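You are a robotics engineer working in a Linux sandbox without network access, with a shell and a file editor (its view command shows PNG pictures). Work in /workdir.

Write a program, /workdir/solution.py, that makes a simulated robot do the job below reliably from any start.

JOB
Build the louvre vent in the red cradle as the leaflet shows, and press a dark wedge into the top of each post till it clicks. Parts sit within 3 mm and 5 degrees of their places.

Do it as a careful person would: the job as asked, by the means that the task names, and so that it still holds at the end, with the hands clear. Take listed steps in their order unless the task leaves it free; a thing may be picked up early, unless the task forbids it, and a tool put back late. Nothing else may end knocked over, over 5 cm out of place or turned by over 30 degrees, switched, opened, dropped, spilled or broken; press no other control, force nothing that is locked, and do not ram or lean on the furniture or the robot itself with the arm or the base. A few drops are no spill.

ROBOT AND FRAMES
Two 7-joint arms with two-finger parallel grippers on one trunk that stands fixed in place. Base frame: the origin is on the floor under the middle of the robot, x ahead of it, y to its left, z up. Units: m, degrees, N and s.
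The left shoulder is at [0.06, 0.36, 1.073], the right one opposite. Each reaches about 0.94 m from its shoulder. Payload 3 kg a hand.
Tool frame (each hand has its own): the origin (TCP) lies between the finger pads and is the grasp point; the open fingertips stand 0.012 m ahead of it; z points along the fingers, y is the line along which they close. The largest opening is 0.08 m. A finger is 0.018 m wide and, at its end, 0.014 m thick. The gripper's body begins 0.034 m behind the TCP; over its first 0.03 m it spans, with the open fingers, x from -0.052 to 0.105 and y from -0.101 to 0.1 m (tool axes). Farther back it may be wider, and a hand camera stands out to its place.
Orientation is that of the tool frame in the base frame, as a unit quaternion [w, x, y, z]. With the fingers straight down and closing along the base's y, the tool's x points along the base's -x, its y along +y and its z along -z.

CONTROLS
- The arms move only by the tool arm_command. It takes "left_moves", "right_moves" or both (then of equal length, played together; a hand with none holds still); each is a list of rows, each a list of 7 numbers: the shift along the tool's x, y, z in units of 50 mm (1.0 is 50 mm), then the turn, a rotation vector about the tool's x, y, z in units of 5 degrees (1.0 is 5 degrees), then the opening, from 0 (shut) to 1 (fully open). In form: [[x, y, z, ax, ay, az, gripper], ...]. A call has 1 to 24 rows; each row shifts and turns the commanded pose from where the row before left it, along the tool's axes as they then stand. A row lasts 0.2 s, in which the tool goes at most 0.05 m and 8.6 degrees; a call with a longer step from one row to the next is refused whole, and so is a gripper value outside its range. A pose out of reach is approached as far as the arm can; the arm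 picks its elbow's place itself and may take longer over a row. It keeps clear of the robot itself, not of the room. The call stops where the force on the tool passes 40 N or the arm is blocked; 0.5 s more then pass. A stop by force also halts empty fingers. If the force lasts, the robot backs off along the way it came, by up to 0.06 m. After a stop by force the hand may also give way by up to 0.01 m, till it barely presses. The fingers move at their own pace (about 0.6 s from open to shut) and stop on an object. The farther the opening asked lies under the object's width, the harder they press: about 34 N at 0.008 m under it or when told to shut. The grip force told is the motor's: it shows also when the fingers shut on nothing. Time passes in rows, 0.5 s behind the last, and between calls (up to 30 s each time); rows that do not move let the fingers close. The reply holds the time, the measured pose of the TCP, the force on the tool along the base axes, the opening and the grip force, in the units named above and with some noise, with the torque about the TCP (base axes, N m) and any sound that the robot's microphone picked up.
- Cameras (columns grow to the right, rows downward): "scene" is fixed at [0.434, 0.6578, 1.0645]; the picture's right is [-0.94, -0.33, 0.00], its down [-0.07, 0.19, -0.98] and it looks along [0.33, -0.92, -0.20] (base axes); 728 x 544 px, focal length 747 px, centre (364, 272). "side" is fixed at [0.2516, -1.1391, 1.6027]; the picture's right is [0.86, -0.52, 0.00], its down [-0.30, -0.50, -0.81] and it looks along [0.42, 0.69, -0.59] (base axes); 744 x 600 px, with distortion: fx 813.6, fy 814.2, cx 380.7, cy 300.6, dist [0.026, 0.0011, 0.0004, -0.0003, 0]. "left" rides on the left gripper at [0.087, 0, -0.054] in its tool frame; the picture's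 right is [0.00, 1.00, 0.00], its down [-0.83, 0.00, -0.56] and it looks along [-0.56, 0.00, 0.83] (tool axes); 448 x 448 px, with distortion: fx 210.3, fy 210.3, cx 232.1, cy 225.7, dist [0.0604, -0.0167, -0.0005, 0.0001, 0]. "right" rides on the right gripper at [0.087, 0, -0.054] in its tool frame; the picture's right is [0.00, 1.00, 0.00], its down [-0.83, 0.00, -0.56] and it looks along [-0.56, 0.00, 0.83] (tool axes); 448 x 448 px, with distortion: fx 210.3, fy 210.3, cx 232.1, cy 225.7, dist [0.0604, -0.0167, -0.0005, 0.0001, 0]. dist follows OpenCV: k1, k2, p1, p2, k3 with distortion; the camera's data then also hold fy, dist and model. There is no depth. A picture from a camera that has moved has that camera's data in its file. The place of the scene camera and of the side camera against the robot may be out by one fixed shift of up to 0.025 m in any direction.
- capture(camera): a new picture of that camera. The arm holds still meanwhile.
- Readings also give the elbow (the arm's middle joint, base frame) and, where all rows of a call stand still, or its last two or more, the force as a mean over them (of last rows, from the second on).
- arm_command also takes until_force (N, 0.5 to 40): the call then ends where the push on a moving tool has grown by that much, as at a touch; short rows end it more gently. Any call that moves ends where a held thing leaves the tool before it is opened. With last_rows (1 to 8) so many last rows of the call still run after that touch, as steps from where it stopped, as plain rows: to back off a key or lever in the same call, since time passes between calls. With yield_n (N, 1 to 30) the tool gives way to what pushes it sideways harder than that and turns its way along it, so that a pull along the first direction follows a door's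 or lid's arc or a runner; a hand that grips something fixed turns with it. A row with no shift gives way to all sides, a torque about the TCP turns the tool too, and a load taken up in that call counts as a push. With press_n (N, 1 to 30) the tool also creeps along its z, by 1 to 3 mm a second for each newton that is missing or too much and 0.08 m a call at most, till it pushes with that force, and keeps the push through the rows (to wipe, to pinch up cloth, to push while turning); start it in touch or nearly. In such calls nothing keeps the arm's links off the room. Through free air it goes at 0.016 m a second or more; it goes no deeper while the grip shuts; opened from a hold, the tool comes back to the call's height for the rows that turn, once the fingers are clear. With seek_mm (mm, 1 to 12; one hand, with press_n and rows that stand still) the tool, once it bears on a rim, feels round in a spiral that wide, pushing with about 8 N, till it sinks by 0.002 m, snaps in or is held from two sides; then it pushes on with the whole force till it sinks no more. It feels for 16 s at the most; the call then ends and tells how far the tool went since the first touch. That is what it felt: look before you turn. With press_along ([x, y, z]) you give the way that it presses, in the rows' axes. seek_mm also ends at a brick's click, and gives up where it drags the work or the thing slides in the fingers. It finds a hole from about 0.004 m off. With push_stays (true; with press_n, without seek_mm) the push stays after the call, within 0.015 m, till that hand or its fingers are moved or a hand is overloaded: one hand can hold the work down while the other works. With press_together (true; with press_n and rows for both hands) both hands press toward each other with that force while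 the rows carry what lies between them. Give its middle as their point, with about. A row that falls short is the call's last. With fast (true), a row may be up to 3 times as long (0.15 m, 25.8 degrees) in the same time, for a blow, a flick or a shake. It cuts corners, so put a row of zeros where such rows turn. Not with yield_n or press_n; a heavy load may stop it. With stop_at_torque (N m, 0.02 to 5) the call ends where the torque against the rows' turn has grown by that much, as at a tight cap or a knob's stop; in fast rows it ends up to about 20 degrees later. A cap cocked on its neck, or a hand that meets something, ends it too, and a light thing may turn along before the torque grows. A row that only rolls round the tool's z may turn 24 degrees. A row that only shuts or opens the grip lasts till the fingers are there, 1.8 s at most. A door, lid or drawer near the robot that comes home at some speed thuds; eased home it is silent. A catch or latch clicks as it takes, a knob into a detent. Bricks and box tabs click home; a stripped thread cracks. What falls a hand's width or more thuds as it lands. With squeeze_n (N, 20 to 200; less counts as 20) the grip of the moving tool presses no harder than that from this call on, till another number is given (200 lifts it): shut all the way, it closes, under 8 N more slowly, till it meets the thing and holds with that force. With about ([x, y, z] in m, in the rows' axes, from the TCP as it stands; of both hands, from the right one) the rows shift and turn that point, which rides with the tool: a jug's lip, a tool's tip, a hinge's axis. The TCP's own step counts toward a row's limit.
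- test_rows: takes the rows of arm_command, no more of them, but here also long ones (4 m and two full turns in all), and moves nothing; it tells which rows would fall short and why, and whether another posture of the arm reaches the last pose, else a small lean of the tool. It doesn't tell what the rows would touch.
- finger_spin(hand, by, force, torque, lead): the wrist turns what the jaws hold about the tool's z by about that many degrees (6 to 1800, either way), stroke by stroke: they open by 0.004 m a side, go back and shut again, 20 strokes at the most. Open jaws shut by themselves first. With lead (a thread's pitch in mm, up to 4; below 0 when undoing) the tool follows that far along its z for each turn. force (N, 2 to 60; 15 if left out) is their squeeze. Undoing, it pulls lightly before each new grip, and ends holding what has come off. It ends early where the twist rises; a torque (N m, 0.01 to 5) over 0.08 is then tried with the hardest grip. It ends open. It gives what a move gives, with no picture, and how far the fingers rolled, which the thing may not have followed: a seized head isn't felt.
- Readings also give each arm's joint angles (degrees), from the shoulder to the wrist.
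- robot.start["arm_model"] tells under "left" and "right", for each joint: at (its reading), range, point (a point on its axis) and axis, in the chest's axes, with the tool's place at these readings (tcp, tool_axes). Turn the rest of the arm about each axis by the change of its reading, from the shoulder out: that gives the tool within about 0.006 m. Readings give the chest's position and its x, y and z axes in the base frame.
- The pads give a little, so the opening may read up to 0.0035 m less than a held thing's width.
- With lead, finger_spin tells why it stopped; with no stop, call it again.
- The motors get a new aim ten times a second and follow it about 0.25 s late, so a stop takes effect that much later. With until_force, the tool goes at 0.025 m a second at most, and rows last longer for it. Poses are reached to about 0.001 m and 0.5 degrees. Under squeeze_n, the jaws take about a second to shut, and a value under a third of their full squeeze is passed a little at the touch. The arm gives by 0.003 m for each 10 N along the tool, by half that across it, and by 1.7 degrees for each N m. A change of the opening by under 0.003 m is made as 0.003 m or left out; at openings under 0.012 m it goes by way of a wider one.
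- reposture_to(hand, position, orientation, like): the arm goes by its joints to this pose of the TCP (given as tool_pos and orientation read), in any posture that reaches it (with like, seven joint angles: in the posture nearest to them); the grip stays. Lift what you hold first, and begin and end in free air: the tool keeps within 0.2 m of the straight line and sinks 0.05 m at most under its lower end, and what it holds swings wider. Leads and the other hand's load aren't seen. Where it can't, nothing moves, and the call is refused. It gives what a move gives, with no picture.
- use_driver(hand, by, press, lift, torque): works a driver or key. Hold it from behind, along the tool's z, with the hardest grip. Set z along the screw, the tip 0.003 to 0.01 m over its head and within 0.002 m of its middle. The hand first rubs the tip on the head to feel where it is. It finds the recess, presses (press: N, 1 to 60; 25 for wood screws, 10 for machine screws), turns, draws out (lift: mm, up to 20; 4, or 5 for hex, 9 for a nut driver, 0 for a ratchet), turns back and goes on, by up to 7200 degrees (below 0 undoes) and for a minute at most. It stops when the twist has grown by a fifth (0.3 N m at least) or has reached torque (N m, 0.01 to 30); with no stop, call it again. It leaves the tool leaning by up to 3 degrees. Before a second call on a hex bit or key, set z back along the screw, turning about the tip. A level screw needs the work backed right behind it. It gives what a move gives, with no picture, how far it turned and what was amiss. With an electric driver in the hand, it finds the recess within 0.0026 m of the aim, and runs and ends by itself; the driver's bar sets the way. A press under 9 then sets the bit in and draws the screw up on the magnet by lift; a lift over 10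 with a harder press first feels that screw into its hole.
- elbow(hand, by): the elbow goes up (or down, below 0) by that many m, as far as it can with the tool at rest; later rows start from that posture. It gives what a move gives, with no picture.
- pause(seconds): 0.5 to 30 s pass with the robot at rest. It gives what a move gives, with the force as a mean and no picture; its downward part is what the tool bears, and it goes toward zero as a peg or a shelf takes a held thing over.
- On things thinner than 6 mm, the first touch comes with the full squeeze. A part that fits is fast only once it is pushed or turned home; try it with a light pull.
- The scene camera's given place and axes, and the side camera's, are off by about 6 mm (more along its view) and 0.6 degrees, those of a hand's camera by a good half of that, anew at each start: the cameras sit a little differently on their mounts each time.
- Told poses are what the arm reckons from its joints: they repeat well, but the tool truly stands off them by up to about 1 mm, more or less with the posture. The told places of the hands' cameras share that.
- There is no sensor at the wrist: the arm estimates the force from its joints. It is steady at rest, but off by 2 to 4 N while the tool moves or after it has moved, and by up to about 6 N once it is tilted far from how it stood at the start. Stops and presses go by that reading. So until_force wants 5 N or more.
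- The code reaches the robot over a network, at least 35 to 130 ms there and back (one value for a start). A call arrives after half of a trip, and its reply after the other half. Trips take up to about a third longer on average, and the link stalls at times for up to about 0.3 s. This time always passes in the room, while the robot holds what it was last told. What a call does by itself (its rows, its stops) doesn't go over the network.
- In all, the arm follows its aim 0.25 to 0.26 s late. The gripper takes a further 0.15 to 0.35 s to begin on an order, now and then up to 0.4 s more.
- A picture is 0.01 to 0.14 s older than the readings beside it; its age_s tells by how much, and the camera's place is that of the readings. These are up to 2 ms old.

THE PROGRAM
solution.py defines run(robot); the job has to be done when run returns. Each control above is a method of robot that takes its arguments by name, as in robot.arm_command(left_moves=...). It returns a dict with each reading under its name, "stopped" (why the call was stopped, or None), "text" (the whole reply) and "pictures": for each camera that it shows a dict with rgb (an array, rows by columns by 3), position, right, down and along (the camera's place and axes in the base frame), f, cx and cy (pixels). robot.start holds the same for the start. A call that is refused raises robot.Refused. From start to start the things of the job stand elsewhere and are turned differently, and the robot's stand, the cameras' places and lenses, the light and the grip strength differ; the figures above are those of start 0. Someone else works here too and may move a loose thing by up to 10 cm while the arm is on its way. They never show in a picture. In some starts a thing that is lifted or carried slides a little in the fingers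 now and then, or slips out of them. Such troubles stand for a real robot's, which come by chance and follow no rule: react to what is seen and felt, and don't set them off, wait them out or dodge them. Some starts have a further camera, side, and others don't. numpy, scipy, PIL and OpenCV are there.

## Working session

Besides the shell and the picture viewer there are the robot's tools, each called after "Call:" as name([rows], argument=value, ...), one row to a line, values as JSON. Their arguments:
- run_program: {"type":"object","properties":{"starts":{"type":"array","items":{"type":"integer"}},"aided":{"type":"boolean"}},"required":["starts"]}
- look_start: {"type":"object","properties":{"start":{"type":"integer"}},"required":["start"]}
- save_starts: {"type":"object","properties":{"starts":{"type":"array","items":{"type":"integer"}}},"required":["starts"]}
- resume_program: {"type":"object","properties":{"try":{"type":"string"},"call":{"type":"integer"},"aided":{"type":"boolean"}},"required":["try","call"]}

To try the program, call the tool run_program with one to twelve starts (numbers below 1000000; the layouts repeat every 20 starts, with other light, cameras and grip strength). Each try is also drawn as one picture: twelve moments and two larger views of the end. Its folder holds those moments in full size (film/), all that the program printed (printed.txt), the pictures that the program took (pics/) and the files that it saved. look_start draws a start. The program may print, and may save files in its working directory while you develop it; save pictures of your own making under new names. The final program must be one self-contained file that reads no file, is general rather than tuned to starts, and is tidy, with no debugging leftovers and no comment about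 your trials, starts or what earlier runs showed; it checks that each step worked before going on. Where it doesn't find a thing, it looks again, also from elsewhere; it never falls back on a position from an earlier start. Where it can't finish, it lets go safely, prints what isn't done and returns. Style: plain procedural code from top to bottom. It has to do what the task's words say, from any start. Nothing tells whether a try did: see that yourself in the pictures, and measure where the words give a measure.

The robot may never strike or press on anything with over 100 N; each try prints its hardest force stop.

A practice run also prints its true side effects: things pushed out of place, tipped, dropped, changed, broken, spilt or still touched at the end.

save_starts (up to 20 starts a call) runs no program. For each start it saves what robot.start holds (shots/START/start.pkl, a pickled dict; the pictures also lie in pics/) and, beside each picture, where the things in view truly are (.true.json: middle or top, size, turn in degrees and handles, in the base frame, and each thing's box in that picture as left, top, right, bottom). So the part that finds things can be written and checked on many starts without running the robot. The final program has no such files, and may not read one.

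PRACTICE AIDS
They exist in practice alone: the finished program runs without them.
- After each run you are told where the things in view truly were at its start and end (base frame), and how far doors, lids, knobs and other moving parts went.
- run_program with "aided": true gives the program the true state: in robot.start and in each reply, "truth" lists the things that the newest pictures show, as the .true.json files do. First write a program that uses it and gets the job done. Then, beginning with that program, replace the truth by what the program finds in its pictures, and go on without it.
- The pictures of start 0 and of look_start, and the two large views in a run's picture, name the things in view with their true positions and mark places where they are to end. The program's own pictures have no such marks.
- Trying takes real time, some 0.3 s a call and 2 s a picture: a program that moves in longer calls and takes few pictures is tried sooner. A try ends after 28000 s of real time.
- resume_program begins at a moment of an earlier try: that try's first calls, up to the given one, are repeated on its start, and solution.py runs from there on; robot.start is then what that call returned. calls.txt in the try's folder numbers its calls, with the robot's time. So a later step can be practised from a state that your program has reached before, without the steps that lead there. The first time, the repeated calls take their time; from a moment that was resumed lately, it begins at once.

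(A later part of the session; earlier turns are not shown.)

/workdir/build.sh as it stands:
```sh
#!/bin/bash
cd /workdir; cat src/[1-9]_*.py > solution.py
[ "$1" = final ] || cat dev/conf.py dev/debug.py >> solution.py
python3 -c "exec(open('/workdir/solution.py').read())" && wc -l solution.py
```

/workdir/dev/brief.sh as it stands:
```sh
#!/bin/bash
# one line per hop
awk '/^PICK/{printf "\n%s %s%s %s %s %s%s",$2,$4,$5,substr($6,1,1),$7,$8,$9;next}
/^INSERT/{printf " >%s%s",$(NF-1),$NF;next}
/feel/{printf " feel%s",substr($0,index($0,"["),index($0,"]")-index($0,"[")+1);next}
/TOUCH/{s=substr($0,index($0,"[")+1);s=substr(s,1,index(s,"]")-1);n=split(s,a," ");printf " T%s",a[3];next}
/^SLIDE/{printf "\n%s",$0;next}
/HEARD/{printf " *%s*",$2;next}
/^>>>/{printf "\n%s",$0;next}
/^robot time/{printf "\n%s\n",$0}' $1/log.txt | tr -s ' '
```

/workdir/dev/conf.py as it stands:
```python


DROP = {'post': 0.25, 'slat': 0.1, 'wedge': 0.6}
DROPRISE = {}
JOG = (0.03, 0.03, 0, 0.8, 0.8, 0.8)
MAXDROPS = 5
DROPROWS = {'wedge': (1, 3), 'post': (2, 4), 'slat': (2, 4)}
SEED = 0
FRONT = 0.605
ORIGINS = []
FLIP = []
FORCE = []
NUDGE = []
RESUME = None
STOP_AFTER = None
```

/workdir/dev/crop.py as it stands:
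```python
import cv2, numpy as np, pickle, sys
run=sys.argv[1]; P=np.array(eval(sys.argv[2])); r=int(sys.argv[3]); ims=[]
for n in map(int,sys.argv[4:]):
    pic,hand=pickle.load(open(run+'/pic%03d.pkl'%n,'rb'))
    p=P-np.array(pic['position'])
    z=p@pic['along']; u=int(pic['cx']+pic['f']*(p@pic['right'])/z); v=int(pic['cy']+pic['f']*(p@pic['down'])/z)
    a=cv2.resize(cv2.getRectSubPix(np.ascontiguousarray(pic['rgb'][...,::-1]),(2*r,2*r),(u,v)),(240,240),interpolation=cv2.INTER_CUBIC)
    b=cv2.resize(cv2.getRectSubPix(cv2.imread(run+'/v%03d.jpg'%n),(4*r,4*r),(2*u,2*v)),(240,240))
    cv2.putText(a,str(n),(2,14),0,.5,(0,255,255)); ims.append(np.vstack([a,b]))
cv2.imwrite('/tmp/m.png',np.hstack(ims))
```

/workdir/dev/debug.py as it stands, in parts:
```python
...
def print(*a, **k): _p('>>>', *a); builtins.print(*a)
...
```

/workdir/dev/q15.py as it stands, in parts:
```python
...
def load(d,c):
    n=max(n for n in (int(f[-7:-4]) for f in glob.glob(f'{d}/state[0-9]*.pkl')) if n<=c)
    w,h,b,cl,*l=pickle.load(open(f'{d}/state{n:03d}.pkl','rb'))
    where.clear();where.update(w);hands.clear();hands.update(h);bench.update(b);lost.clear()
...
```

```bash
cd /workdir; sed -n 246,253p runs/057_start417/calls.txt; grep -m3 "front" runs/057_start417/log.txt; grep -n "look 248" runs/057_start417/log.txt; sed -i "s|^DROP = .*|DROP = {}|; s|^RESUME = .*|RESUME = '/workdir/runs/057_start417/state247.pkl'|; s|^FRONT = .*|FRONT = 0.555|; s|^ORIGINS = .*|ORIGINS = [(0.814, -0.422, -18), (0.741, -0.474, 163)]|" dev/conf.py; ./build.sh
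```

```text
246 533.4 s elbow
247 537.1 s arm_command
248 540.1 s arm_command
249 540.2 s capture
250 546.1 s arm_command
251 550.0 s arm_command
252 550.1 s capture
253 553.6 s arm_command
     front 0.555
     front 0.555
444:   look 248 left t=540 faint 21
1833 solution.py
```

Call:
resume_program(try="057_start417", call=248)

```text
start 417: the program ran to its end; ended at 712 s after 78 calls; force stops 0; side effects: none; picture: runs/058_start417/film.png
truly, at the start (base frame, m): red vent cradle middle [0.756, -0.121, 0.755], turned 102.0 degrees; dark bottom rail middle [0.814, -0.422, 0.762], turned -18.0 degrees; light top rail middle [0.741, -0.474, 0.759], turned 163.0 degrees; pale slat middle [0.775, 0.292, 0.804], turned -48.0 degrees; pale slat middle [0.772, 0.248, 0.804], turned -48.0 degrees; pale slat middle [0.77, 0.204, 0.804], turned -48.0 degrees; pale slat middle [0.768, 0.16, 0.804], turned -48.0 degrees; pale slat middle [0.765, 0.116, 0.804], turned -48.0 degrees; tenoned post middle [0.587, 0.303, 0.753], turned 26.0 degrees; tenoned post middle [0.685, 0.118, 0.812], turned -93.0 degrees; dark wedge middle [0.691, 0.233, 0.773], turned -93.0 degrees; dark wedge middle [0.689, 0.183, 0.773], turned -93.0 degrees; slat rack middle [0.73, 0.206, 0.754], turned -93.0 degrees; vent rail board middle [0.801, -0.462, 0.744], turned -108.0 degrees
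truly, at the end (base frame, m): red vent cradle middle [0.756, -0.121, 0.755], turned 102.0 degrees; dark bottom rail middle [0.756, -0.121, 0.773], turned 102.0 degrees; light top rail middle [0.756, -0.121, 0.876], turned -78.0 degrees; pale slat middle [0.756, -0.121, 0.825], turned -33.0 degrees; pale slat middle [0.763, -0.154, 0.825], turned -33.0 degrees; pale slat middle [0.742, -0.054, 0.825], turned -33.0 degrees; pale slat middle [0.77, -0.188, 0.825], turned -33.0 degrees; pale slat middle [0.749, -0.088, 0.825], turned -33.0 degrees; tenoned post middle [0.78, -0.232, 0.829], turned 102.0 degrees; tenoned post middle [0.733, -0.011, 0.829], turned -78.0 degrees; dark wedge middle [0.733, -0.01, 0.892], turned -78.0 degrees; dark wedge middle [0.78, -0.232, 0.892], turned 102.0 degrees; orange work shirt middle [0.723, 0.58, 0.751], its own corners (two of the hem, then the upper outer ends) [[0.881, 0.625, 0.748], [0.881, 0.533, 0.75], [0.778, 0.48, 0.75], [0.778, 0.68, 0.75]], the middle of its top edge [0.906, 0.58, 0.742], 29% lying open
The vent is built.
```

```bash
cd /workdir; dev/brief.sh runs/058_start417 | cut -c1-150; grep -n "look 331" runs/056_start438/log.txt; grep -n " 67[34]\.[0-9] s" runs/056_start438/calls.txt; sed -i "s|^RESUME = .*|RESUME = '/workdir/runs/056_start438/state330.pkl'|; s|^FRONT = .*|FRONT = 0.605|; s|^ORIGINS = .*|ORIGINS = [(0.8, -0.462, -9), (0.84, -0.585, 151)]|" dev/conf.py; ./build.sh
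```

```text
2 wedge2 r w20 lean-20
5 wedge2 l w7 lean-28 T9.
31 wedge2 l w4 lean-90
43 wedge2 r w20 lean0 >rail',0) *snap* T16.2
60 wedge1 l w20 lean0 >rail',1) *snap* T16.1
>>> The vent is built.
robot time 712 real 213 cpu 35 calls 78
603:   look 331 left t=674 faint 19
334:334 673.6 s arm_command
335:335 673.7 s capture
1833 solution.py
```

Call:
resume_program(try="056_start438", call=334)

```text
start 438: the program ran to its end; ended at 721 s after 23 calls; force stops 0; side effects: none; picture: runs/059_start438/film.png
truly, at the start (base frame, m): red vent cradle middle [0.837, -0.168, 0.755], turned -49.0 degrees; dark bottom rail middle [0.8, -0.462, 0.762], turned -9.0 degrees; light top rail middle [0.84, -0.585, 0.759], turned 151.0 degrees; pale slat middle [0.81, 0.213, 0.804], turned -45.0 degrees; pale slat middle [0.81, 0.169, 0.804], turned -45.0 degrees; pale slat middle [0.81, 0.125, 0.804], turned -45.0 degrees; pale slat middle [0.81, 0.081, 0.804], turned -45.0 degrees; pale slat middle [0.81, 0.037, 0.804], turned -45.0 degrees; tenoned post middle [0.734, 0.349, 0.764], turned -89.0 degrees; tenoned post middle [0.73, 0.035, 0.812], turned -90.0 degrees; dark wedge middle [0.73, 0.15, 0.773], turned -90.0 degrees; dark wedge middle [0.73, 0.1, 0.773], turned -90.0 degrees; slat rack middle [0.77, 0.125, 0.754], turned -90.0 degrees; orange work shirt middle [0.773, 0.48, 0.75], its own corners (two of the hem, then the upper outer ends) [[0.931, 0.525, 0.749], [0.931, 0.433, 0.75], [0.828, 0.38, 0.75], [0.828, 0.58, 0.75]], the middle of its top edge [0.956, 0.48, 0.742], 29% lying open
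truly, at the end (base frame, m): red vent cradle middle [0.837, -0.168, 0.755], turned -49.0 degrees; dark bottom rail middle [0.837, -0.168, 0.773], turned -49.0 degrees; light top rail middle [0.837, -0.168, 0.876], turned 130.0 degrees; pale slat middle [0.859, -0.194, 0.825], turned -4.0 degrees; pale slat middle [0.815, -0.142, 0.825], turned -4.0 degrees; pale slat middle [0.793, -0.116, 0.825], turned -4.0 degrees; pale slat middle [0.837, -0.168, 0.825], turned -4.0 degrees; pale slat middle [0.881, -0.22, 0.825], turned -4.0 degrees; tenoned post middle [0.764, -0.082, 0.829], turned -49.0 degrees; tenoned post middle [0.91, -0.254, 0.829], turned -49.0 degrees; dark wedge middle [0.91, -0.254, 0.892], turned 131.0 degrees; dark wedge middle [0.764, -0.082, 0.892], turned 130.0 degrees
The vent is built.
```

```bash
cd /workdir; cp -r src bak/src_059; sed -i "s|^DROP = .*|DROP = {'post': 0.3, 'slat': 0.12, 'wedge': 0.5, 'top rail': 0.3, 'bottom rail': 0.2}|; s|^RESUME = .*|RESUME = None|; s|^ORIGINS = .*|ORIGINS = []|; s|^SEED = .*|SEED = 7|" dev/conf.py; ./build.sh
```

```text
1833 solution.py
```

Call:
run_program(starts=[400,401,404,407,410,412,419,413])

```text
start 400: the program ran to its end; ended at 450 s after 230 calls; force stops 0; side effects: none; picture: runs/060_start400/film.png
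truly, at the start (base frame, m): red vent cradle middle [0.732, -0.197, 0.755], turned -159.0 degrees; dark bottom rail middle [0.705, -0.459, 0.76], turned -13.0 degrees; light top rail middle [0.824, -0.595, 0.759], turned -178.0 degrees; pale slat middle [0.78, 0.154, 0.804], turned -41.0 degrees; pale slat middle [0.783, 0.111, 0.804], turned -41.0 degrees; pale slat middle [0.786, 0.067, 0.804], turned -41.0 degrees; pale slat middle [0.789, 0.023, 0.804], turned -41.0 degrees; pale slat middle [0.792, -0.021, 0.804], turned -41.0 degrees; tenoned post middle [0.7, 0.151, 0.812], turned -86.0 degrees; tenoned post middle [0.712, -0.028, 0.812], turned -86.0 degrees; dark wedge middle [0.705, 0.086, 0.773], turned -86.0 degrees; dark wedge middle [0.708, 0.037, 0.773], turned -86.0 degrees; slat rack middle [0.746, 0.064, 0.754], turned -86.0 degrees
truly, at the end (base frame, m): red vent cradle middle [0.732, -0.197, 0.755], turned -159.0 degrees; dark bottom rail middle [0.732, -0.198, 0.773], turned 21.0 degrees; light top rail middle [0.732, -0.198, 0.876], turned -159.0 degrees; pale slat middle [0.795, -0.173, 0.825], turned -114.0 degrees; pale slat middle [0.7, -0.21, 0.825], turned -114.0 degrees; pale slat middle [0.732, -0.198, 0.825], turned -114.0 degrees; pale slat middle [0.764, -0.185, 0.825], turned -114.0 degrees; pale slat middle [0.669, -0.222, 0.825], turned 66.0 degrees; tenoned post middle [0.627, -0.238, 0.829], turned 21.0 degrees; tenoned post middle [0.838, -0.157, 0.829], turned -159.0 degrees; dark wedge middle [0.627, -0.238, 0.892], turned -159.0 degrees; dark wedge middle [0.838, -0.157, 0.892], turned -159.0 degrees; orange work shirt middle [0.723, 0.43, 0.751], its own corners (two of the hem, then the upper outer ends) [[0.88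, 0.475, 0.748], [0.881, 0.383, 0.75], [0.778, 0.33, 0.75], [0.778, 0.53, 0.75]], the middle of its top edge [0.906, 0.43, 0.742], 29% lying open
truly, parts that move: brown spares carton back bottom flap turns from 90 (shut) to 0 (open) degrees: 0 at the start, 0 to 0 on the way, 0 at the end
The vent is built.

start 401: the program ran to its end; ended at 577 s after 278 calls; force stops 0; side effects: none; picture: runs/060_start401/film.png
truly, at the start (base frame, m): red vent cradle middle [0.703, -0.249, 0.755], turned 134.0 degrees; dark bottom rail middle [0.741, -0.49, 0.762], turned -7.0 degrees; light top rail middle [0.769, -0.62, 0.759], turned 162.0 degrees; pale slat middle [0.765, 0.159, 0.804], turned -47.0 degrees; pale slat middle [0.763, 0.115, 0.804], turned -47.0 degrees; pale slat middle [0.762, 0.072, 0.804], turned -47.0 degrees; pale slat middle [0.76, 0.028, 0.804], turned -47.0 degrees; pale slat middle [0.758, -0.016, 0.804], turned -47.0 degrees; tenoned post middle [0.685, 0.164, 0.812], turned -92.0 degrees; tenoned post middle [0.678, -0.016, 0.812], turned -92.0 degrees; dark wedge middle [0.683, 0.099, 0.773], turned -92.0 degrees; dark wedge middle [0.681, 0.049, 0.773], turned -92.0 degrees; slat rack middle [0.722, 0.073, 0.754], turned -92.0 degrees
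truly, at the end (base frame, m): red vent cradle middle [0.703, -0.249, 0.755], turned 134.0 degrees; dark bottom rail middle [0.703, -0.25, 0.773], turned -46.0 degrees; light top rail middle [0.703, -0.25, 0.876], turned 134.0 degrees; pale slat middle [0.679, -0.225, 0.825], turned 179.0 degrees; pale slat middle [0.703, -0.25, 0.825], turned -1.0 degrees; pale slat middle [0.75, -0.299, 0.825], turned 179.0 degrees; pale slat middle [0.727, -0.274, 0.825], turned 179.0 degrees; pale slat middle [0.656, -0.201, 0.825], turned -1.0 degrees; tenoned post middle [0.781, -0.331, 0.829], turned 134.0 degrees; tenoned post middle [0.624, -0.168, 0.829], turned 134.0 degrees; dark wedge middle [0.781, -0.331, 0.892], turned 134.0 degrees; dark wedge middle [0.624, -0.168, 0.892], turned -46.0 degrees; orange work shirt middle [0.723, 0.429, 0.751], its own corners (two of the hem, then the upper outer ends) [[0.88, 0.475, 0.748], [0.881, 0.383, 0.75], [0.779, 0.329, 0.75], [0.778, 0.531, 0.75]], the middle of its top edge [0.906, 0.43, 0.742], 29% lying open; vent rail board middle [0.735, -0.532, 0.744], turned -97.0 degrees
truly, parts that move: brown spares carton back bottom flap turns from 90 (shut) to 0 (open) degrees: 0 at the start, 0 to 0 on the way, 0 at the end
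the slat has slipped out of the fingers
the post has slipped out of the fingers
the wedge has slipped out of the fingers
The vent is built.

start 404: the program ran to its end; ended at 560 s after 277 calls; force stops 0; side effects: none; picture: runs/060_start404/film.png
truly, at the start (base frame, m): red vent cradle middle [0.714, -0.189, 0.755], turned 179.0 degrees; dark bottom rail middle [0.778, -0.429, 0.762], turned -2.0 degrees; light top rail middle [0.719, -0.537, 0.759], turned -175.0 degrees; pale slat middle [0.756, 0.265, 0.804], turned -46.0 degrees; pale slat middle [0.756, 0.221, 0.804], turned -46.0 degrees; pale slat middle [0.755, 0.177, 0.804], turned -46.0 degrees; pale slat middle [0.754, 0.133, 0.804], turned -46.0 degrees; pale slat middle [0.754, 0.089, 0.804], turned -46.0 degrees; tenoned post middle [0.676, 0.268, 0.812], turned -91.0 degrees; tenoned post middle [0.674, 0.088, 0.812], turned -91.0 degrees; dark wedge middle [0.675, 0.203, 0.773], turned -91.0 degrees; dark wedge middle [0.675, 0.153, 0.773], turned -91.0 degrees; slat rack middle [0.715, 0.177, 0.754], turned -91.0 degrees; vent rail board middle [0.776, -0.471, 0.744], turned -92.0 degrees; orange work shirt middle [0.723, 0.53, 0.751], its own corners (two of the hem, then the upper outer ends) [[0.881, 0.575, 0.748], [0.881, 0.483, 0.75], [0.778, 0.43, 0.75], [0.778, 0.63, 0.75]], the middle of its top edge [0.906, 0.53, 0.742], 29% lying open
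truly, at the end (base frame, m): red vent cradle middle [0.713, -0.189, 0.755], turned 179.0 degrees; dark bottom rail middle [0.714, -0.189, 0.773], turned -1.0 degrees; light top rail middle [0.714, -0.189, 0.876], turned 179.0 degrees; pale slat middle [0.748, -0.19, 0.825], turned 44.0 degrees; pale slat middle [0.68, -0.189, 0.825], turned 44.0 degrees; pale slat middle [0.646, -0.188, 0.825], turned 44.0 degrees; pale slat middle [0.782, -0.191, 0.825], turned -136.0 degrees; pale slat middle [0.714, -0.189, 0.825], turned -136.0 degrees; tenoned post middle [0.601, -0.187, 0.829], turned -1.0 degrees; tenoned post middle [0.827, -0.192, 0.829], turned -1.0 degrees; dark wedge middle [0.601, -0.187, 0.892], turned -1.0 degrees; dark wedge middle [0.827, -0.192, 0.892], turned 178.0 degrees; orange work shirt middle [0.723, 0.53, 0.751], its own corners (two of the hem, then the upper outer ends) [[0.881, 0.575, 0.748], [0.881, 0.483, 0.75], [0.778, 0.43, 0.75], [0.778, 0.63, 0.75]], the middle of its top edge [0.906, 0.53, 0.742], 29% lying open
the post has slipped out of the fingers
the post has slipped out of the fingers
the wedge has slipped out of the fingers
The vent is built.

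start 407: the program ran to its end; ended at 562 s after 263 calls; force stops 0; side effects: none; picture: runs/060_start407/film.png
truly, at the start (base frame, m): red vent cradle middle [0.744, -0.164, 0.755], turned -166.0 degrees; dark bottom rail middle [0.811, -0.448, 0.762], turned 11.0 degrees; light top rail middle [0.827, -0.531, 0.759], turned 11.0 degrees; pale slat middle [0.75, 0.245, 0.804], turned -43.0 degrees; pale slat middle [0.752, 0.201, 0.804], turned -43.0 degrees; pale slat middle [0.753, 0.157, 0.804], turned -43.0 degrees; pale slat middle [0.755, 0.113, 0.804], turned -43.0 degrees; pale slat middle [0.757, 0.069, 0.804], turned -43.0 degrees; tenoned post middle [0.67, 0.244, 0.812], turned -88.0 degrees; tenoned post middle [0.677, 0.064, 0.812], turned -88.0 degrees; dark wedge middle [0.673, 0.179, 0.773], turned -88.0 degrees; dark wedge middle [0.674, 0.129, 0.773], turned -88.0 degrees; slat rack middle [0.714, 0.156, 0.754], turned -88.0 degrees; orange work shirt middle [0.723, 0.53, 0.751], its own corners (two of the hem, then the upper outer ends) [[0.881, 0.575, 0.748], [0.881, 0.483, 0.75], [0.778, 0.43, 0.75], [0.778, 0.63, 0.75]], the middle of its top edge [0.906, 0.53, 0.742], 29% lying open
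truly, at the end (base frame, m): red vent cradle middle [0.744, -0.164, 0.755], turned -166.0 degrees; dark bottom rail middle [0.744, -0.164, 0.773], turned -166.0 degrees; light top rail middle [0.744, -0.164, 0.876], turned 14.0 degrees; pale slat middle [0.777, -0.156, 0.825], turned 59.0 degrees; pale slat middle [0.744, -0.164, 0.825], turned 59.0 degrees; pale slat middle [0.711, -0.173, 0.825], turned 59.0 degrees; pale slat middle [0.81, -0.148, 0.825], turned -121.0 degrees; pale slat middle [0.678, -0.181, 0.825], turned -121.0 degrees; tenoned post middle [0.635, -0.192, 0.829], turned 14.0 degrees; tenoned post middle [0.854, -0.137, 0.829], turned 14.0 degrees; dark wedge middle [0.635, -0.192, 0.892], turned 14.0 degrees; dark wedge middle [0.854, -0.137, 0.892], turned -166.0 degrees; orange work shirt middle [0.723, 0.53, 0.751], its own corners (two of the hem, then the upper outer ends) [[0.881, 0.575, 0.748], [0.881, 0.483, 0.75], [0.778, 0.43, 0.75], [0.778, 0.63, 0.75]], the middle of its top edge [0.906, 0.53, 0.742], 29% lying open
truly, parts that move: brown spares carton right bottom flap turns from 90 (shut) to 0 (open) degrees: -0 at the start, -0 to -0 on the way, -0 at the end; brown spares carton back bottom flap turns from 90 (shut) to 0 (open) degrees: 0 at the start, 0 to 0 on the way, 0 at the end
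the bottom rail has slipped out of the fingers
the bottom rail has slipped out of the fingers
the top rail has slipped out of the fingers
The vent is built.

start 410: the program ran to its end; ended at 1946 s after 773 calls; force stops 0; side effects: none; picture: runs/060_start410/film.png
truly, at the start (base frame, m): red vent cradle middle [0.746, -0.191, 0.755], turned 47.0 degrees; dark bottom rail middle [0.747, -0.416, 0.762], turned 173.0 degrees; light top rail middle [0.854, -0.533, 0.759], turned 170.0 degrees; pale slat middle [0.753, 0.265, 0.804], turned -43.0 degrees; pale slat middle [0.754, 0.221, 0.804], turned -43.0 degrees; pale slat middle [0.755, 0.177, 0.804], turned -43.0 degrees; pale slat middle [0.757, 0.133, 0.804], turned -43.0 degrees; pale slat middle [0.758, 0.089, 0.804], turned -43.0 degrees; tenoned post middle [0.655, 0.4, 0.765], turned 82.0 degrees; tenoned post middle [0.678, 0.084, 0.812], turned -88.0 degrees; dark wedge middle [0.675, 0.199, 0.773], turned -88.0 degrees; dark wedge middle [0.676, 0.149, 0.773], turned -88.0 degrees; slat rack middle [0.715, 0.175, 0.754], turned -88.0 degrees; orange work shirt middle [0.723, 0.53, 0.75], its own corners (two of the hem, then the upper outer ends) [[0.881, 0.575, 0.749], [0.881, 0.483, 0.75], [0.778, 0.43, 0.75], [0.778, 0.63, 0.75]], the middle of its top edge [0.906, 0.53, 0.742], 28% lying open
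truly, at the end (base frame, m): red vent cradle middle [0.746, -0.191, 0.755], turned 47.0 degrees; dark bottom rail middle [0.746, -0.192, 0.773], turned -133.0 degrees; light top rail middle [0.854, -0.533, 0.759], turned 170.0 degrees; pale slat middle [0.723, -0.217, 0.825], turned -88.0 degrees; pale slat middle [0.7, -0.242, 0.825], turned 92.0 degrees; pale slat middle [0.809, -0.424, 0.752], turned 83.0 degrees; pale slat middle [0.769, -0.167, 0.825], turned -88.0 degrees; pale slat middle [0.746, -0.192, 0.825], turned -88.0 degrees; tenoned post middle [0.655, 0.4, 0.765], turned 82.0 degrees; tenoned post middle [0.703, 0.142, 0.812], turned -87.0 degrees; dark wedge middle [0.696, 0.257, 0.773], turned -87.0 degrees; dark wedge middle [0.699, 0.207, 0.773], turned -87.0 degrees; orange work shirt middle [0.723, 0.53, 0.75], its own corners (two of the hem, then the upper outer ends) [[0.881, 0.575, 0.749], [0.881, 0.483, 0.75], [0.778, 0.43, 0.75], [0.778, 0.63, 0.75]], the middle of its top edge [0.906, 0.53, 0.742], 28% lying open
truly, parts that move: brown spares carton left bottom flap turns from 90 (shut) to 0 (open) degrees: 0 at the start, 0 to 0 on the way, 0 at the end; brown spares carton front bottom flap turns from 90 (shut) to 0 (open) degrees: 0 at the start, 0 to 0 on the way, 0 at the end
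the slat has slipped out of the fingers
the slat has slipped out of the fingers
the slat has slipped out of the fingers
Not done, because the slat does not come to sit: slat on bottom rail, post on bottom rail, top rail on bottom rail, wedge on top rail

start 412: the program ran to its end; ended at 911 s after 412 calls; force stops 0; side effects: none; picture: runs/060_start412/film.png
truly, at the start (base frame, m): red vent cradle middle [0.737, -0.221, 0.755], turned 60.0 degrees; dark bottom rail middle [0.739, -0.516, 0.762], turned 22.0 degrees; light top rail middle [0.77, -0.594, 0.759], turned 22.0 degrees; pale slat middle [0.76, 0.163, 0.804], turned -45.0 degrees; pale slat middle [0.76, 0.119, 0.804], turned -45.0 degrees; pale slat middle [0.76, 0.075, 0.804], turned -45.0 degrees; pale slat middle [0.76, 0.031, 0.804], turned -45.0 degrees; pale slat middle [0.76, -0.013, 0.804], turned -45.0 degrees; tenoned post middle [0.567, 0.137, 0.753], turned -17.0 degrees; tenoned post middle [0.566, 0.042, 0.753], turned -17.0 degrees; dark wedge middle [0.68, 0.1, 0.773], turned -90.0 degrees; dark wedge middle [0.68, 0.05, 0.773], turned -90.0 degrees; slat rack middle [0.72, 0.075, 0.754], turned -90.0 degrees; orange work shirt middle [0.723, 0.43, 0.751], its own corners (two of the hem, then the upper outer ends) [[0.88, 0.475, 0.748], [0.881, 0.383, 0.75], [0.778, 0.33, 0.75], [0.778, 0.53, 0.75]], the middle of its top edge [0.906, 0.43, 0.742], 29% lying open
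truly, at the end (base frame, m): red vent cradle middle [0.737, -0.221, 0.755], turned 60.0 degrees; dark bottom rail middle [0.737, -0.222, 0.773], turned 60.0 degrees; light top rail middle [0.737, -0.222, 0.876], turned 60.0 degrees; pale slat middle [0.771, -0.163, 0.825], turned -75.0 degrees; pale slat middle [0.754, -0.192, 0.825], turned -75.0 degrees; pale slat middle [0.737, -0.222, 0.825], turned -75.0 degrees; pale slat middle [0.72, -0.251, 0.825], turned -75.0 degrees; pale slat middle [0.702, -0.28, 0.825], turned -75.0 degrees; tenoned post middle [0.68, -0.319, 0.829], turned 60.0 degrees; tenoned post middle [0.794, -0.124, 0.829], turned -120.0 degrees; dark wedge middle [0.794, -0.124, 0.892], turned -121.0 degrees; dark wedge middle [0.68, -0.319, 0.892], turned -120.0 degrees; orange work shirt middle [0.723, 0.43, 0.751], its own corners (two of the hem, then the upper outer ends) [[0.88, 0.475, 0.748], [0.881, 0.383, 0.75], [0.778, 0.33, 0.75], [0.778, 0.53, 0.75]], the middle of its top edge [0.906, 0.43, 0.742], 29% lying open
truly, parts that move: brown spares carton left bottom flap turns from 90 (shut) to 0 (open) degrees: 0 at the start, 0 to 0 on the way, 0 at the end; brown spares carton front bottom flap turns from 90 (shut) to 0 (open) degrees: 0 at the start, 0 to 0 on the way, 0 at the end
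the bottom rail has slipped out of the fingers
the slat has slipped out of the fingers
the slat has slipped out of the fingers
the slat has slipped out of the fingers
the cradle is not where it was
the wedge has slipped out of the fingers
no arm can bring the wedge to its seat
the wedge has slipped out of the fingers
the wedge has slipped out of the fingers
The vent is built.

start 419: the program ran to its end; ended at 1502 s after 637 calls; force stops 0; side effects: none; picture: runs/060_start419/film.png
truly, at the start (base frame, m): red vent cradle middle [0.736, -0.228, 0.755], turned 65.0 degrees; dark bottom rail middle [0.779, -0.474, 0.762], turned -5.0 degrees; light top rail middle [0.772, -0.558, 0.759], turned -5.0 degrees; pale slat middle [0.765, 0.201, 0.804], turned -47.0 degrees; pale slat middle [0.764, 0.157, 0.804], turned -47.0 degrees; pale slat middle [0.762, 0.113, 0.804], turned -47.0 degrees; pale slat middle [0.761, 0.069, 0.804], turned -47.0 degrees; pale slat middle [0.759, 0.025, 0.804], turned -47.0 degrees; tenoned post middle [0.685, 0.206, 0.812], turned -92.0 degrees; tenoned post middle [0.679, 0.026, 0.812], turned -92.0 degrees; dark wedge middle [0.683, 0.141, 0.773], turned -92.0 degrees; dark wedge middle [0.681, 0.091, 0.773], turned -92.0 degrees; slat rack middle [0.722, 0.115, 0.754], turned -92.0 degrees
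truly, at the end (base frame, m): red vent cradle middle [0.736, -0.228, 0.755], turned 65.0 degrees; dark bottom rail middle [0.736, -0.228, 0.773], turned 65.0 degrees; light top rail middle [0.736, -0.229, 0.876], turned 65.0 degrees; pale slat middle [0.707, -0.29, 0.825], turned -70.0 degrees; pale slat middle [0.721, -0.259, 0.825], turned -70.0 degrees; pale slat middle [0.75, -0.198, 0.825], turned -70.0 degrees; pale slat middle [0.765, -0.167, 0.825], turned 110.0 degrees; pale slat middle [0.736, -0.228, 0.825], turned 110.0 degrees; tenoned post middle [0.784, -0.126, 0.829], turned -115.0 degrees; tenoned post middle [0.688, -0.331, 0.829], turned -115.0 degrees; dark wedge middle [0.784, -0.126, 0.892], turned 65.0 degrees; dark wedge middle [0.688, -0.331, 0.892], turned -115.0 degrees; orange work shirt middle [0.723, 0.48, 0.751], its own corners (two of the hem, then the upper outer ends) [[0.88, 0.525, 0.748], [0.881, 0.433, 0.75], [0.778, 0.38, 0.75], [0.778, 0.58, 0.75]], the middle of its top edge [0.906, 0.48, 0.742], 29% lying open
the slat has slipped out of the fingers
the wedge has slipped out of the fingers
the wedge has slipped out of the fingers
The vent is built.

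start 413: the program ran to its end; ended at 659 s after 319 calls; force stops 0; side effects: none; picture: runs/060_start413/film.png
truly, at the start (base frame, m): red vent cradle middle [0.732, -0.148, 0.755], turned 22.0 degrees; dark bottom rail middle [0.832, -0.417, 0.762], turned 179.0 degrees; light top rail middle [0.765, -0.536, 0.757], turned -14.0 degrees; pale slat middle [0.769, 0.26, 0.804], turned -42.0 degrees; pale slat middle [0.771, 0.216, 0.804], turned -42.0 degrees; pale slat middle [0.773, 0.172, 0.804], turned -42.0 degrees; pale slat middle [0.776, 0.128, 0.804], turned -42.0 degrees; pale slat middle [0.778, 0.084, 0.804], turned -42.0 degrees; tenoned post middle [0.577, 0.241, 0.753], turned 36.0 degrees; tenoned post middle [0.698, 0.078, 0.812], turned -87.0 degrees; dark wedge middle [0.692, 0.193, 0.773], turned -87.0 degrees; dark wedge middle [0.695, 0.143, 0.773], turned -87.0 degrees; slat rack middle [0.734, 0.17, 0.754], turned -87.0 degrees
truly, at the end (base frame, m): red vent cradle middle [0.732, -0.148, 0.755], turned 22.0 degrees; dark bottom rail middle [0.732, -0.148, 0.773], turned -158.0 degrees; light top rail middle [0.732, -0.148, 0.876], turned 22.0 degrees; pale slat middle [0.795, -0.123, 0.825], turned -113.0 degrees; pale slat middle [0.732, -0.148, 0.825], turned 67.0 degrees; pale slat middle [0.7, -0.16, 0.825], turned 67.0 degrees; pale slat middle [0.668, -0.173, 0.825], turned 67.0 degrees; pale slat middle [0.763, -0.135, 0.825], turned -113.0 degrees; tenoned post middle [0.837, -0.106, 0.829], turned 22.0 degrees; tenoned post middle [0.627, -0.19, 0.829], turned -158.0 degrees; dark wedge middle [0.627, -0.19, 0.892], turned 21.0 degrees; dark wedge middle [0.837, -0.106, 0.892], turned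 -159.0 degrees; orange work shirt middle [0.723, 0.53, 0.751], its own corners (two of the hem, then the upper outer ends) [[0.881, 0.575, 0.748], [0.881, 0.483, 0.75], [0.778, 0.43, 0.75], [0.778, 0.63, 0.75]], the middle of its top edge [0.906, 0.53, 0.742], 29% lying open; vent rail board middle [0.759, -0.442, 0.744], turned -98.0 degrees
the top rail has slipped out of the fingers
the wedge has slipped out of the fingers
the wedge has slipped out of the fingers
the wedge has slipped out of the fingers
the wedge has slipped out of the fingers
The vent is built.
```

```bash
cd /workdir; dev/brief.sh runs/060_start410 | cut -c1-120 | awk 'NR<=34 || NR%8==0'; echo; dev/brief.sh runs/060_start419 | cut -c1-120 | head -50 | awk 'NR>3'
```

```text
15 bottomrail r w44 lean0 >('cradle',0) T4.1
33 slat5 r w40 lean-12 >rail',2)
48 slat4 r w40 lean20 >rail',3) T3.1
64 slat1 l w40 lean0 >('rack',4)
80 slat1 r w40 lean-12 >rail',1) T16.1 feel[ -0.8 0.1 -13.6]
97 slat2 l w40 lean0 >('rack',4)
>>> TESTDROP ['slat 2'] [0.7555, 0.2219, 0.957]
>>> the slat has slipped out of the fingers
112 slat3 l w40 lean0 >('rack',4) T3.2
128 slat3 r w40 lean-20 >rail',4)
>>> TESTDROP ['slat 3'] [0.759, 0.0902, 0.9581]
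>>> the slat has slipped out of the fingers
144 slat2 l w40 lean-90 T5.6
>>> TESTDROP ['slat 2'] [0.8205, 0.1945, 0.8161]
>>> the slat has slipped out of the fingers
163 slat2 l w40 lean-90 T5.3
175 slat2 r w40 lean0 >rail',0) T3.8
SLIDE 193 slat 3 left [0.8410 0.0813 0.7594|177.3 -0.0 31.3] [0.8532 0.1503 0.7594|177.3 -0.0 31.3]
SLIDE 204 slat 3 left [0.8407 0.0815 0.7597|177.3 -0.0 31.3] [0.8547 0.2409 0.7597|177.3 -0.0 31.3]
213 slat3 l w40 lean-105
SLIDE 217 slat 3 left [0.8393 0.0828 0.7592|177.3 -0.0 31.3] [0.8533 0.2422 0.7592|177.3 -0.0 31.3]
SLIDE 226 slat 3 left [0.8397 0.0815 0.7612|177.3 -0.0 31.3] [0.8397 0.2415 0.7612|177.3 -0.0 31.3]
SLIDE 236 slat 3 left [0.8409 0.0817 0.7589|177.3 -0.0 31.3] [0.8531 0.1507 0.7589|177.3 -0.0 31.3]
SLIDE 246 slat 3 left [0.8409 0.0817 0.7594|177.3 -0.0 31.3] [0.8530 0.1506 0.7594|177.3 -0.0 31.3]
SLIDE 255 slat 3 left [0.8411 0.0817 0.7593|177.3 -0.0 31.3] [0.8550 0.2411 0.7593|177.3 -0.0 31.3]
SLIDE 264 slat 3 left [0.8405 0.0819 0.7594|177.3 -0.0 31.3] [0.8527 0.1508 0.7594|177.3 -0.0 31.3]
SLIDE 274 slat 3 left [0.8409 0.0813 0.7592|177.3 -0.0 31.3] [0.8548 0.2407 0.7592|177.3 -0.0 31.3]
SLIDE 283 slat 3 left [0.8406 0.0817 0.7591|177.3 -0.0 31.3] [0.8527 0.1506 0.7591|177.3 -0.0 31.3]
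SLIDE 293 slat 3 left [0.8404 0.0815 0.7597|177.3 -0.0 31.3] [0.8526 0.1504 0.7597|177.3 -0.0 31.3]
SLIDE 302 slat 3 left [0.8406 0.0813 0.7597|177.3 -0.0 31.3] [0.8545 0.2407 0.7597|177.3 -0.0 31.3]
SLIDE 311 slat 3 left [0.8391 0.0818 0.7618|177.3 -0.0 31.3] [0.8391 0.2418 0.7618|177.3 -0.0 31.3]
SLIDE 321 slat 3 left [0.8403 0.0817 0.7598|177.3 -0.0 31.3] [0.8525 0.1506 0.7598|177.3 -0.0 31.3]
SLIDE 331 slat 3 left [0.8409 0.0814 0.7590|177.3 -0.0 31.3] [0.8548 0.2408 0.7590|177.3 -0.0 31.3]
SLIDE 387 slat 3 left [0.8382 0.0809 0.7636|177.3 -0.0 31.3] [0.8382 0.1659 0.7636|177.3 -0.0 31.3]
SLIDE 463 slat 3 left [0.8408 0.0815 0.7594|177.3 -0.0 31.3] [0.8547 0.2409 0.7594|177.3 -0.0 31.3]
SLIDE 538 slat 3 left [0.8395 0.0818 0.7614|177.3 -0.0 31.3] [0.8395 0.2568 0.7614|177.3 -0.0 31.3]
SLIDE 614 slat 3 left [0.8407 0.0813 0.7591|177.3 -0.0 31.3] [0.8627 0.1634 0.7591|177.3 -0.0 31.3]
SLIDE 688 slat 3 left [0.8407 0.0814 0.7593|177.3 -0.0 31.3] [0.8666 0.1780 0.7593|177.3 -0.0 31.3]
>>> Not done, because the slat does not come to sit: slat on bottom rail, post on bottom rail, top rail on bottom rail, 

>>> TESTDROP ['slat 5'] [0.7625, 0.0246, 0.9538]
>>> the slat has slipped out of the fingers
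43 slat4 r w40 lean12 >rail',0) T16.2 feel[ -1.8 0.5 -13.7]
62 slat3 r w40 lean20 >rail',1)
78 slat1 l w40 lean0 >('rack',4)
95 slat1 r w40 lean-12 >rail',4) T3.9
111 slat2 l w40 lean0 >('rack',4) T20.6 feel[ -1.1 -1.1 -17.6]
128 slat2 r w40 lean-12 >rail',3) T16.1 feel[ -1.8 0.4 -13.3]
SLIDE 145 slat 5 left [0.8311 0.0365 0.7605|177.3 -0.0 31.3] [0.8450 0.1959 0.7605|177.3 -0.0 31.3]
SLIDE 156 slat 5 left [0.8310 0.0362 0.7603|177.3 -0.0 31.3] [0.8449 0.1956 0.7603|177.3 -0.0 31.3]
SLIDE 166 slat 5 left [0.8323 0.0361 0.7589|177.3 -0.0 31.3] [0.8476 0.2104 0.7589|177.3 -0.0 31.3]
SLIDE 176 slat 5 left [0.8316 0.0363 0.7597|177.3 -0.0 31.3] [0.8469 0.2107 0.7597|177.3 -0.0 31.3]
SLIDE 186 slat 5 left [0.8313 0.0367 0.7606|177.3 -0.0 31.3] [0.8452 0.1961 0.7606|177.3 -0.0 31.3]
SLIDE 196 slat 5 left [0.8324 0.0364 0.7593|177.3 -0.0 31.3] [0.8476 0.2107 0.7593|177.3 -0.0 31.3]
SLIDE 206 slat 5 left [0.8319 0.0363 0.7596|177.3 -0.0 31.3] [0.8472 0.2106 0.7596|177.3 -0.0 31.3]
SLIDE 216 slat 5 left [0.8320 0.0364 0.7600|177.3 -0.0 31.3] [0.8473 0.2107 0.7600|177.3 -0.0 31.3]
SLIDE 226 slat 5 left [0.8324 0.0361 0.7598|177.3 -0.0 31.3] [0.8476 0.2104 0.7598|177.3 -0.0 31.3]
SLIDE 236 slat 5 left [0.8323 0.0363 0.7598|177.3 -0.0 31.3] [0.8475 0.2107 0.7598|177.3 -0.0 31.3]
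SLIDE 246 slat 5 left [0.8318 0.0363 0.7610|177.3 -0.0 31.3] [0.8457 0.1957 0.7610|177.3 -0.0 31.3]
SLIDE 256 slat 5 left [0.8320 0.0366 0.7609|177.3 -0.0 31.3] [0.8459 0.1960 0.7609|177.3 -0.0 31.3]
SLIDE 266 slat 5 left [0.8329 0.0365 0.7598|177.3 -0.0 31.3] [0.8482 0.2108 0.7598|177.3 -0.0 31.3]
SLIDE 276 slat 5 left [0.8328 0.0368 0.7599|177.3 -0.0 31.3] [0.8481 0.2112 0.7599|177.3 -0.0 31.3]
SLIDE 286 slat 5 left [0.8311 0.0358 0.7647|177.3 -0.0 31.3] [0.8411 0.1504 0.7647|177.3 -0.0 31.3]
SLIDE 297 slat 5 left [0.8326 0.0369 0.7601|177.3 -0.0 31.3] [0.8465 0.1963 0.7601|177.3 -0.0 31.3]
SLIDE 306 slat 5 left [0.8333 0.0369 0.7599|177.3 -0.0 31.3] [0.8485 0.2112 0.7599|177.3 -0.0 31.3]
SLIDE 316 slat 5 left [0.8330 0.0362 0.7603|177.3 -0.0 31.3] [0.8470 0.1956 0.7603|177.3 -0.0 31.3]
SLIDE 326 slat 5 left [0.8338 0.0363 0.7596|177.3 -0.0 31.3] [0.8490 0.2107 0.7596|177.3 -0.0 31.3]
SLIDE 336 slat 5 left [0.8333 0.0368 0.7599|177.3 -0.0 31.3] [0.8485 0.2112 0.7599|177.3 -0.0 31.3]
SLIDE 346 slat 5 left [0.8339 0.0363 0.7595|177.3 -0.0 31.3] [0.8491 0.2107 0.7595|177.3 -0.0 31.3]
SLIDE 356 slat 5 left [0.8331 0.0364 0.7615|177.3 -0.0 31.3] [0.8471 0.1958 0.7615|177.3 -0.0 31.3]
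SLIDE 366 slat 5 left [0.8333 0.0362 0.7609|177.3 -0.0 31.3] [0.8473 0.1956 0.7609|177.3 -0.0 31.3]
SLIDE 376 slat 5 left [0.8341 0.0366 0.7595|177.3 -0.0 31.3] [0.8494 0.2109 0.7595|177.3 -0.0 31.3]
SLIDE 386 slat 5 left [0.8341 0.0361 0.7593|177.3 -0.0 31.3] [0.8493 0.2104 0.7593|177.3 -0.0 31.3]
SLIDE 396 slat 5 left [0.8341 0.0369 0.7604|177.3 -0.0 31.3] [0.8480 0.1963 0.7604|177.3 -0.0 31.3]
SLIDE 406 slat 5 left [0.8338 0.0365 0.7603|177.3 -0.0 31.3] [0.8477 0.1958 0.7603|177.3 -0.0 31.3]
SLIDE 416 slat 5 left [0.8348 0.0364 0.7595|177.3 -0.0 31.3] [0.8500 0.2107 0.7595|177.3 -0.0 31.3]
SLIDE 426 slat 5 left [0.8345 0.0370 0.7603|177.3 -0.0 31.3] [0.8497 0.2113 0.7603|177.3 -0.0 31.3]
SLIDE 436 slat 5 left [0.8343 0.0365 0.7604|177.3 -0.0 31.3] [0.8483 0.1959 0.7604|177.3 -0.0 31.3]
SLIDE 446 slat 5 left [0.8346 0.0369 0.7600|177.3 -0.0 31.3] [0.8499 0.2112 0.7600|177.3 -0.0 31.3]
SLIDE 457 slat 5 left [0.8588 0.1114 0.7605|177.3 -0.0 31.3] [0.8588 0.1814 0.7605|177.3 -0.0 31.3] T10.2
467 slat5 l w40 lean-105 T5.2
479 slat5 r w40 lean0 >rail',2) T14.9 feel[ 2.3 1. -12.7]
498 post2 r w44 lean0 >rail',1) T3.3
513 post1 r w14 lean-28 >rail',0) T3.8
528 toprail r w44 lean0 >rail',0) T25.5 feel[ 0.2 0.6 -21. ]
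546 wedge2 r w20 lean0 >rail',1) T18.2 *snap*
564 wedge1 r w20 lean-12 >rail',0)
```

```bash
cd /workdir; n=$(grep -n "^SLIDE 156" runs/060_start419/log.txt | cut -d: -f1); sed -n "$((n-22)),$((n+8))p" runs/060_start419/log.txt | grep -v "fit cradle" | cut -c1-260; n=$(grep -n "^SLIDE 457" runs/060_start419/log.txt | cut -d: -f1); sed -n "$((n-14)),$((n+5))p" runs/060_start419/log.txt | grep -v "fit cradle" | cut -c1-200; python3 dev/crop.py runs/060_start419 "(0.83,0.04,0.76)" 90 $(grep -A40 "^SLIDE 145" runs/060_start419/log.txt | grep look | awk '{print $2}' | head -3)
```

```text
    follow 144 right err [-2.1  1.7 -3.8] [-0.   0.7  1. ] F [-0.2 -0.4 -0.9] o 0.0622 
   look 145 right t=323 faint 18
     fit bottom rail 0.74 (e0.87 c0.45 L864) d [ 0.1 -0.1  0.2] mm [ 0.1 -0.1  0.1] deg
     fit slat 2      0.69 (e0.71 c0.91 L302) d [-0.  -0.   0.1] mm [ 0.3 -0.1  0. ] deg
SLIDE 145 slat 5 left [0.8311 0.0365 0.7605|177.3 -0.0 31.3] [0.8450 0.1959 0.7605|177.3 -0.0 31.3]
    travel 146 right [ 0.47 -0.45  1.08] q [-22.4, -22.8, 9.4, 140.7, 4.1, 62.0, -15.4] est [  0.396  61.891 -11.919]
    travel 148 left [0.831 0.037 0.776] q [18.9, 71.7, 8.6, 53.0, -24.5, 38.8, -142.9] est [   0.699   37.229 -147.249]
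    follow 149 left err [ 6.1 -2.2 17.2] [-0.6 -0.7  0.2] F [-0.1 -2.1 -1.3] o 0.0 stopped in row 7 (left hand): the arm was blocked (forearm on something outside); the commanded pose is now the measured one
    follow 150 left err [ -10.1 -151.     3.6] [-0.8 -0.9 -0. ] F [-0.9 -0.9 -1.5] o 0.0 stopped in row 5 (left hand): the arm was blocked (forearm on something outside); the commanded pose is now the measured one
    follow 151 left err [ 0.1  1.6 -2.4] [ 0.2  0.1 -0.1] F [-0.3 -1.  -2.6] o 0.0 
FIND 151 slat 5
    travel 153 left [0.74  0.221 0.957] q [23.9, 32.6, -15.0, 90.2, 9.5, 58.2, 6.2] est [ 0.612 57.638 11.702]
   look 154 left t=346 faint 27
     fit rack        0.83 (e0.84 c0.86 L2111) d [3.  1.1 1.1] mm [ 0.  -0.1 -0.1] deg
     discover slat 5 left 0.82 [0.8776 -0.0237 0.7420|38.2 -104.0 -103.7]
     locate slat 5 0.82 None
    travel 155 left [0.74  0.018 0.957] q [33.1, 47.1, -10.3, 64.9, 8.2, 69.0, 23.1] est [ 0.68  68.742 26.534]
   look 156 left t=352 faint 25
     fit rack        0.86 (e0.87 c0.83 L1964) d [-0.3 -0.   0.2] mm [-0.  -0.1 -0.1] deg
     fit slat 5      0.84 (e0.88 c0.90 L215) d [-0.4  1.3 -0. ] mm [0.1 0.  0.1] deg
     confirm 0.93 [0.8766 -0.0224 0.7431|38.2 -104.0 -103.7]
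SLIDE 156 slat 5 left [0.8310 0.0362 0.7603|177.3 -0.0 31.3] [0.8449 0.1956 0.7603|177.3 -0.0 31.3]
    travel 158 left [0.831 0.036 0.775] q [17.8, 72.1, 10.8, 52.5, -26.9, 39.2, -142.0] est [   0.7     37.242 -147.459]
    follow 159 left err [ 5.4 -3.1 18.1] [-0.6 -1.   0.1] F [-0.7 -1.1 -1.1] o 0.0 stopped in row 7 (left hand): the arm was blocked (forearm on something outside); the commanded pose is now the measured one
    follow 160 left err [  -9.8 -151.9    3.9] [-0.8 -1.  -0.3] F [-2.5  0.  -1.5] o 0.0 stopped in row 4 (left hand): the arm was blocked (forearm on something outside); the commanded pose is now the measured one
    follow 161 left err [-0.3  1.7 -3.4] [ 0.1  0.1 -0.1] F [-1.3 -2.  -2.3] o 0.0 
FIND 161 slat 5
    follow 163 left err [ 0.7 -1.4  1.3] [0.  0.1 0.3] F [-1.2 -1.1 -1.3] o 0.0799 
    travel 163 left [0.74  0.137 0.957] q [27.5, 36.8, -12.1, 82.7, 8.3, 61.5, 14.1] est [ 0.636 61.155 18.591]
   look 164 left t=372 faint 27
    follow 449 left err [-0.7 -1.3 26.4] [-0.2 -0.9 -0. ] F [-1.1 -1.5 -2.7] o 0.0 stopped in row 7 (left hand): the arm was blocked (forearm on something outside); the commanded pose is now the measu
    follow 451 left err [  4.  -33.7 -11.4] [-0.7 -1.4 -0.2] F [-0.3 -1.4 -3. ] o 0.0 stopped in row 3 (left hand): the arm was blocked (forearm on something outside); the commanded pose is now the me
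    follow 452 left err [-0.9  1.7 -3.2] [0.1 0.2 0. ] F [ 0.7 -0.3 -2.1] o 0.0 
FIND 452 slat 5
    travel 454 left [0.74  0.151 0.957] q [18.5, 35.4, -1.6, 84.3, 0.8, 60.5, 17.0] est [ 0.631 60.462 17.582]
   look 455 left t=1130 faint 26
     fit rack        0.79 (e0.80 c0.91 L2407) d [ 0.1 -0.1  0.1] mm [ 0.1  0.  -0.1] deg
     discover slat 5 left 0.87 [0.8885 0.0674 0.7423|35.5 -106.0 -106.1]
     locate slat 5 0.87 None
    travel 456 left [0.74  0.241 0.957] q [8.5, 31.2, 1.5, 91.3, -0.6, 57.5, -15.4] est [  0.609  57.5   -16.07 ]
   look 457 left t=1137 faint 27
     fit rack        0.81 (e0.81 c0.84 L2023) d [ 0.4 -0.8  0.4] mm [ 0.  -0.1  0. ] deg
     fit slat 5      0.82 (e0.86 c0.80 L212) d [-1.  -0.4 -0. ] mm [-0.  -0.1  0. ] deg
     confirm 0.90 [0.8876 0.0675 0.7430|35.5 -105.9 -106.1]
SLIDE 457 slat 5 left [0.8588 0.1114 0.7605|177.3 -0.0 31.3] [0.8588 0.1814 0.7605|177.3 -0.0 31.3]
    follow 458 left err [2.  1.7 0.6] [ 0.2 -0.1  0.4] F [-1.5 -1.  -1.6] o 0.0 
    travel 458 left [0.859 0.111 0.776] q [8.0, 73.3, 18.3, 52.0, -34.6, 39.9, -145.4] est [   0.7     36.247 -154.378]
    follow 459 left err [ 0.7  0.7 10.2] [ 0.2 -0.   0.4] F [ 0.2 -0.4 -0.4] o 0.0 TOUCH
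    follow 460 left err [ 0.8 -2.6 -0.4] [-0.2 -0.2 -0. ] F [-0.8 -5.1  7. ] o 0.0 
    follow 461 left err [-1.3  2.6 -7.6] [ 0.4  0.5 -0.1] F [-1.5 -0.1 -2.1] o 0.0 
```

View /tmp/m.png

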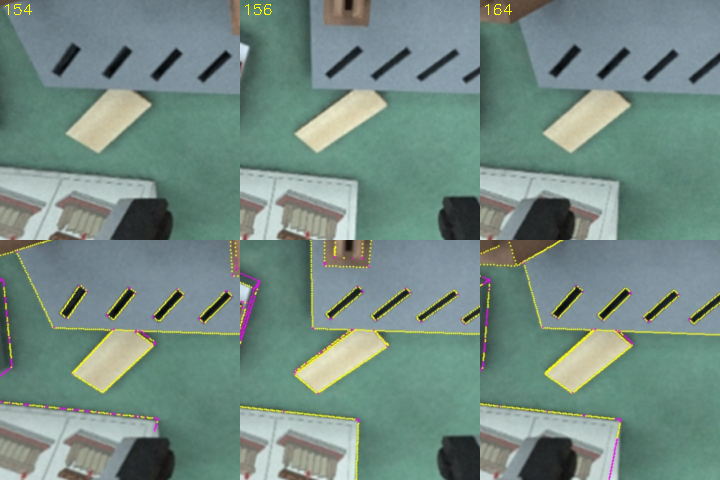

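```bash
cd /workdir; grep -h -o "blocked ([a-z ]*)" runs/*/log.txt runs/*/printed.txt | sort | uniq -c; grep -c "blocked" runs/*/log.txt | grep -v ":0"; python3 - <<'EOF'
import pickle, numpy as np
st=pickle.load(open('shots/100/start.pkl','rb')) if __import__('os').path.exists('shots/100/start.pkl') else pickle.load(open('shots/0/start.pkl','rb'))
for h in('left','right'):
    m=st['arm_model'][h]; print(h,m['at']); print(np.round(m['point'][3:],3).tolist()); print(np.round(m['axis'][3:],2).tolist())
EOF
ls runs/060_start419/film
```

```text
    169 blocked (forearm on something outside)
      4 blocked (hand on something outside)
runs/029_start261/log.txt:2
runs/035_start336/log.txt:4
runs/060_start410/log.txt:111
runs/060_start419/log.txt:62
left [7.13, -6.29, 6.12, 123.64, 0.83, 62.66, 12.79]
[[0.105, 0.345, 0.323], [0.475, 0.26, 0.22], [0.475, 0.26, 0.22], [0.56, 0.24, 0.113]]
[[0.23, 0.97, 0.01], [-0.87, 0.2, 0.46], [0.22, 0.98, -0.0], [0.0, 0.0, 1.0]]
right [11.03, -9.32, 5.66, 140.16, 1.2, 49.17, 15.89]
[[0.088, -0.346, 0.325], [0.418, -0.251, 0.136], [0.418, -0.251, 0.136], [0.503, -0.227, 0.029]]
[[-0.29, 0.96, -0.02], [0.73, 0.21, -0.65], [-0.27, 0.96, -0.0], [-0.0, -0.0, -1.0]]
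00_0s.png
01_54s.png
02_98s.png
03_170s.png
04_248s.png
05_359s.png
06_513s.png
07_708s.png
08_928s.png
09_1146s.png
10_1345s.png
11_1502s.png
```

```bash
cd /workdir; grep -n " 33[5-9]\.[0-9] s\| 33[0-4]\.[0-9] s" runs/060_start419/calls.txt; cp solution.py /tmp/keep.py; cat > solution.py <<'EOF'
def run(robot):
    print(robot.start['text'][-900:])
    robot.capture(camera='scene')
    try:
        robot.capture(camera='side')
    except robot.Refused:
        pass
EOF
```

```text
148:148 333.4 s arm_command
149:149 334.4 s arm_command
150:150 336.5 s arm_command
151:151 337.9 s arm_command
152:152 339.1 s arm_command
```

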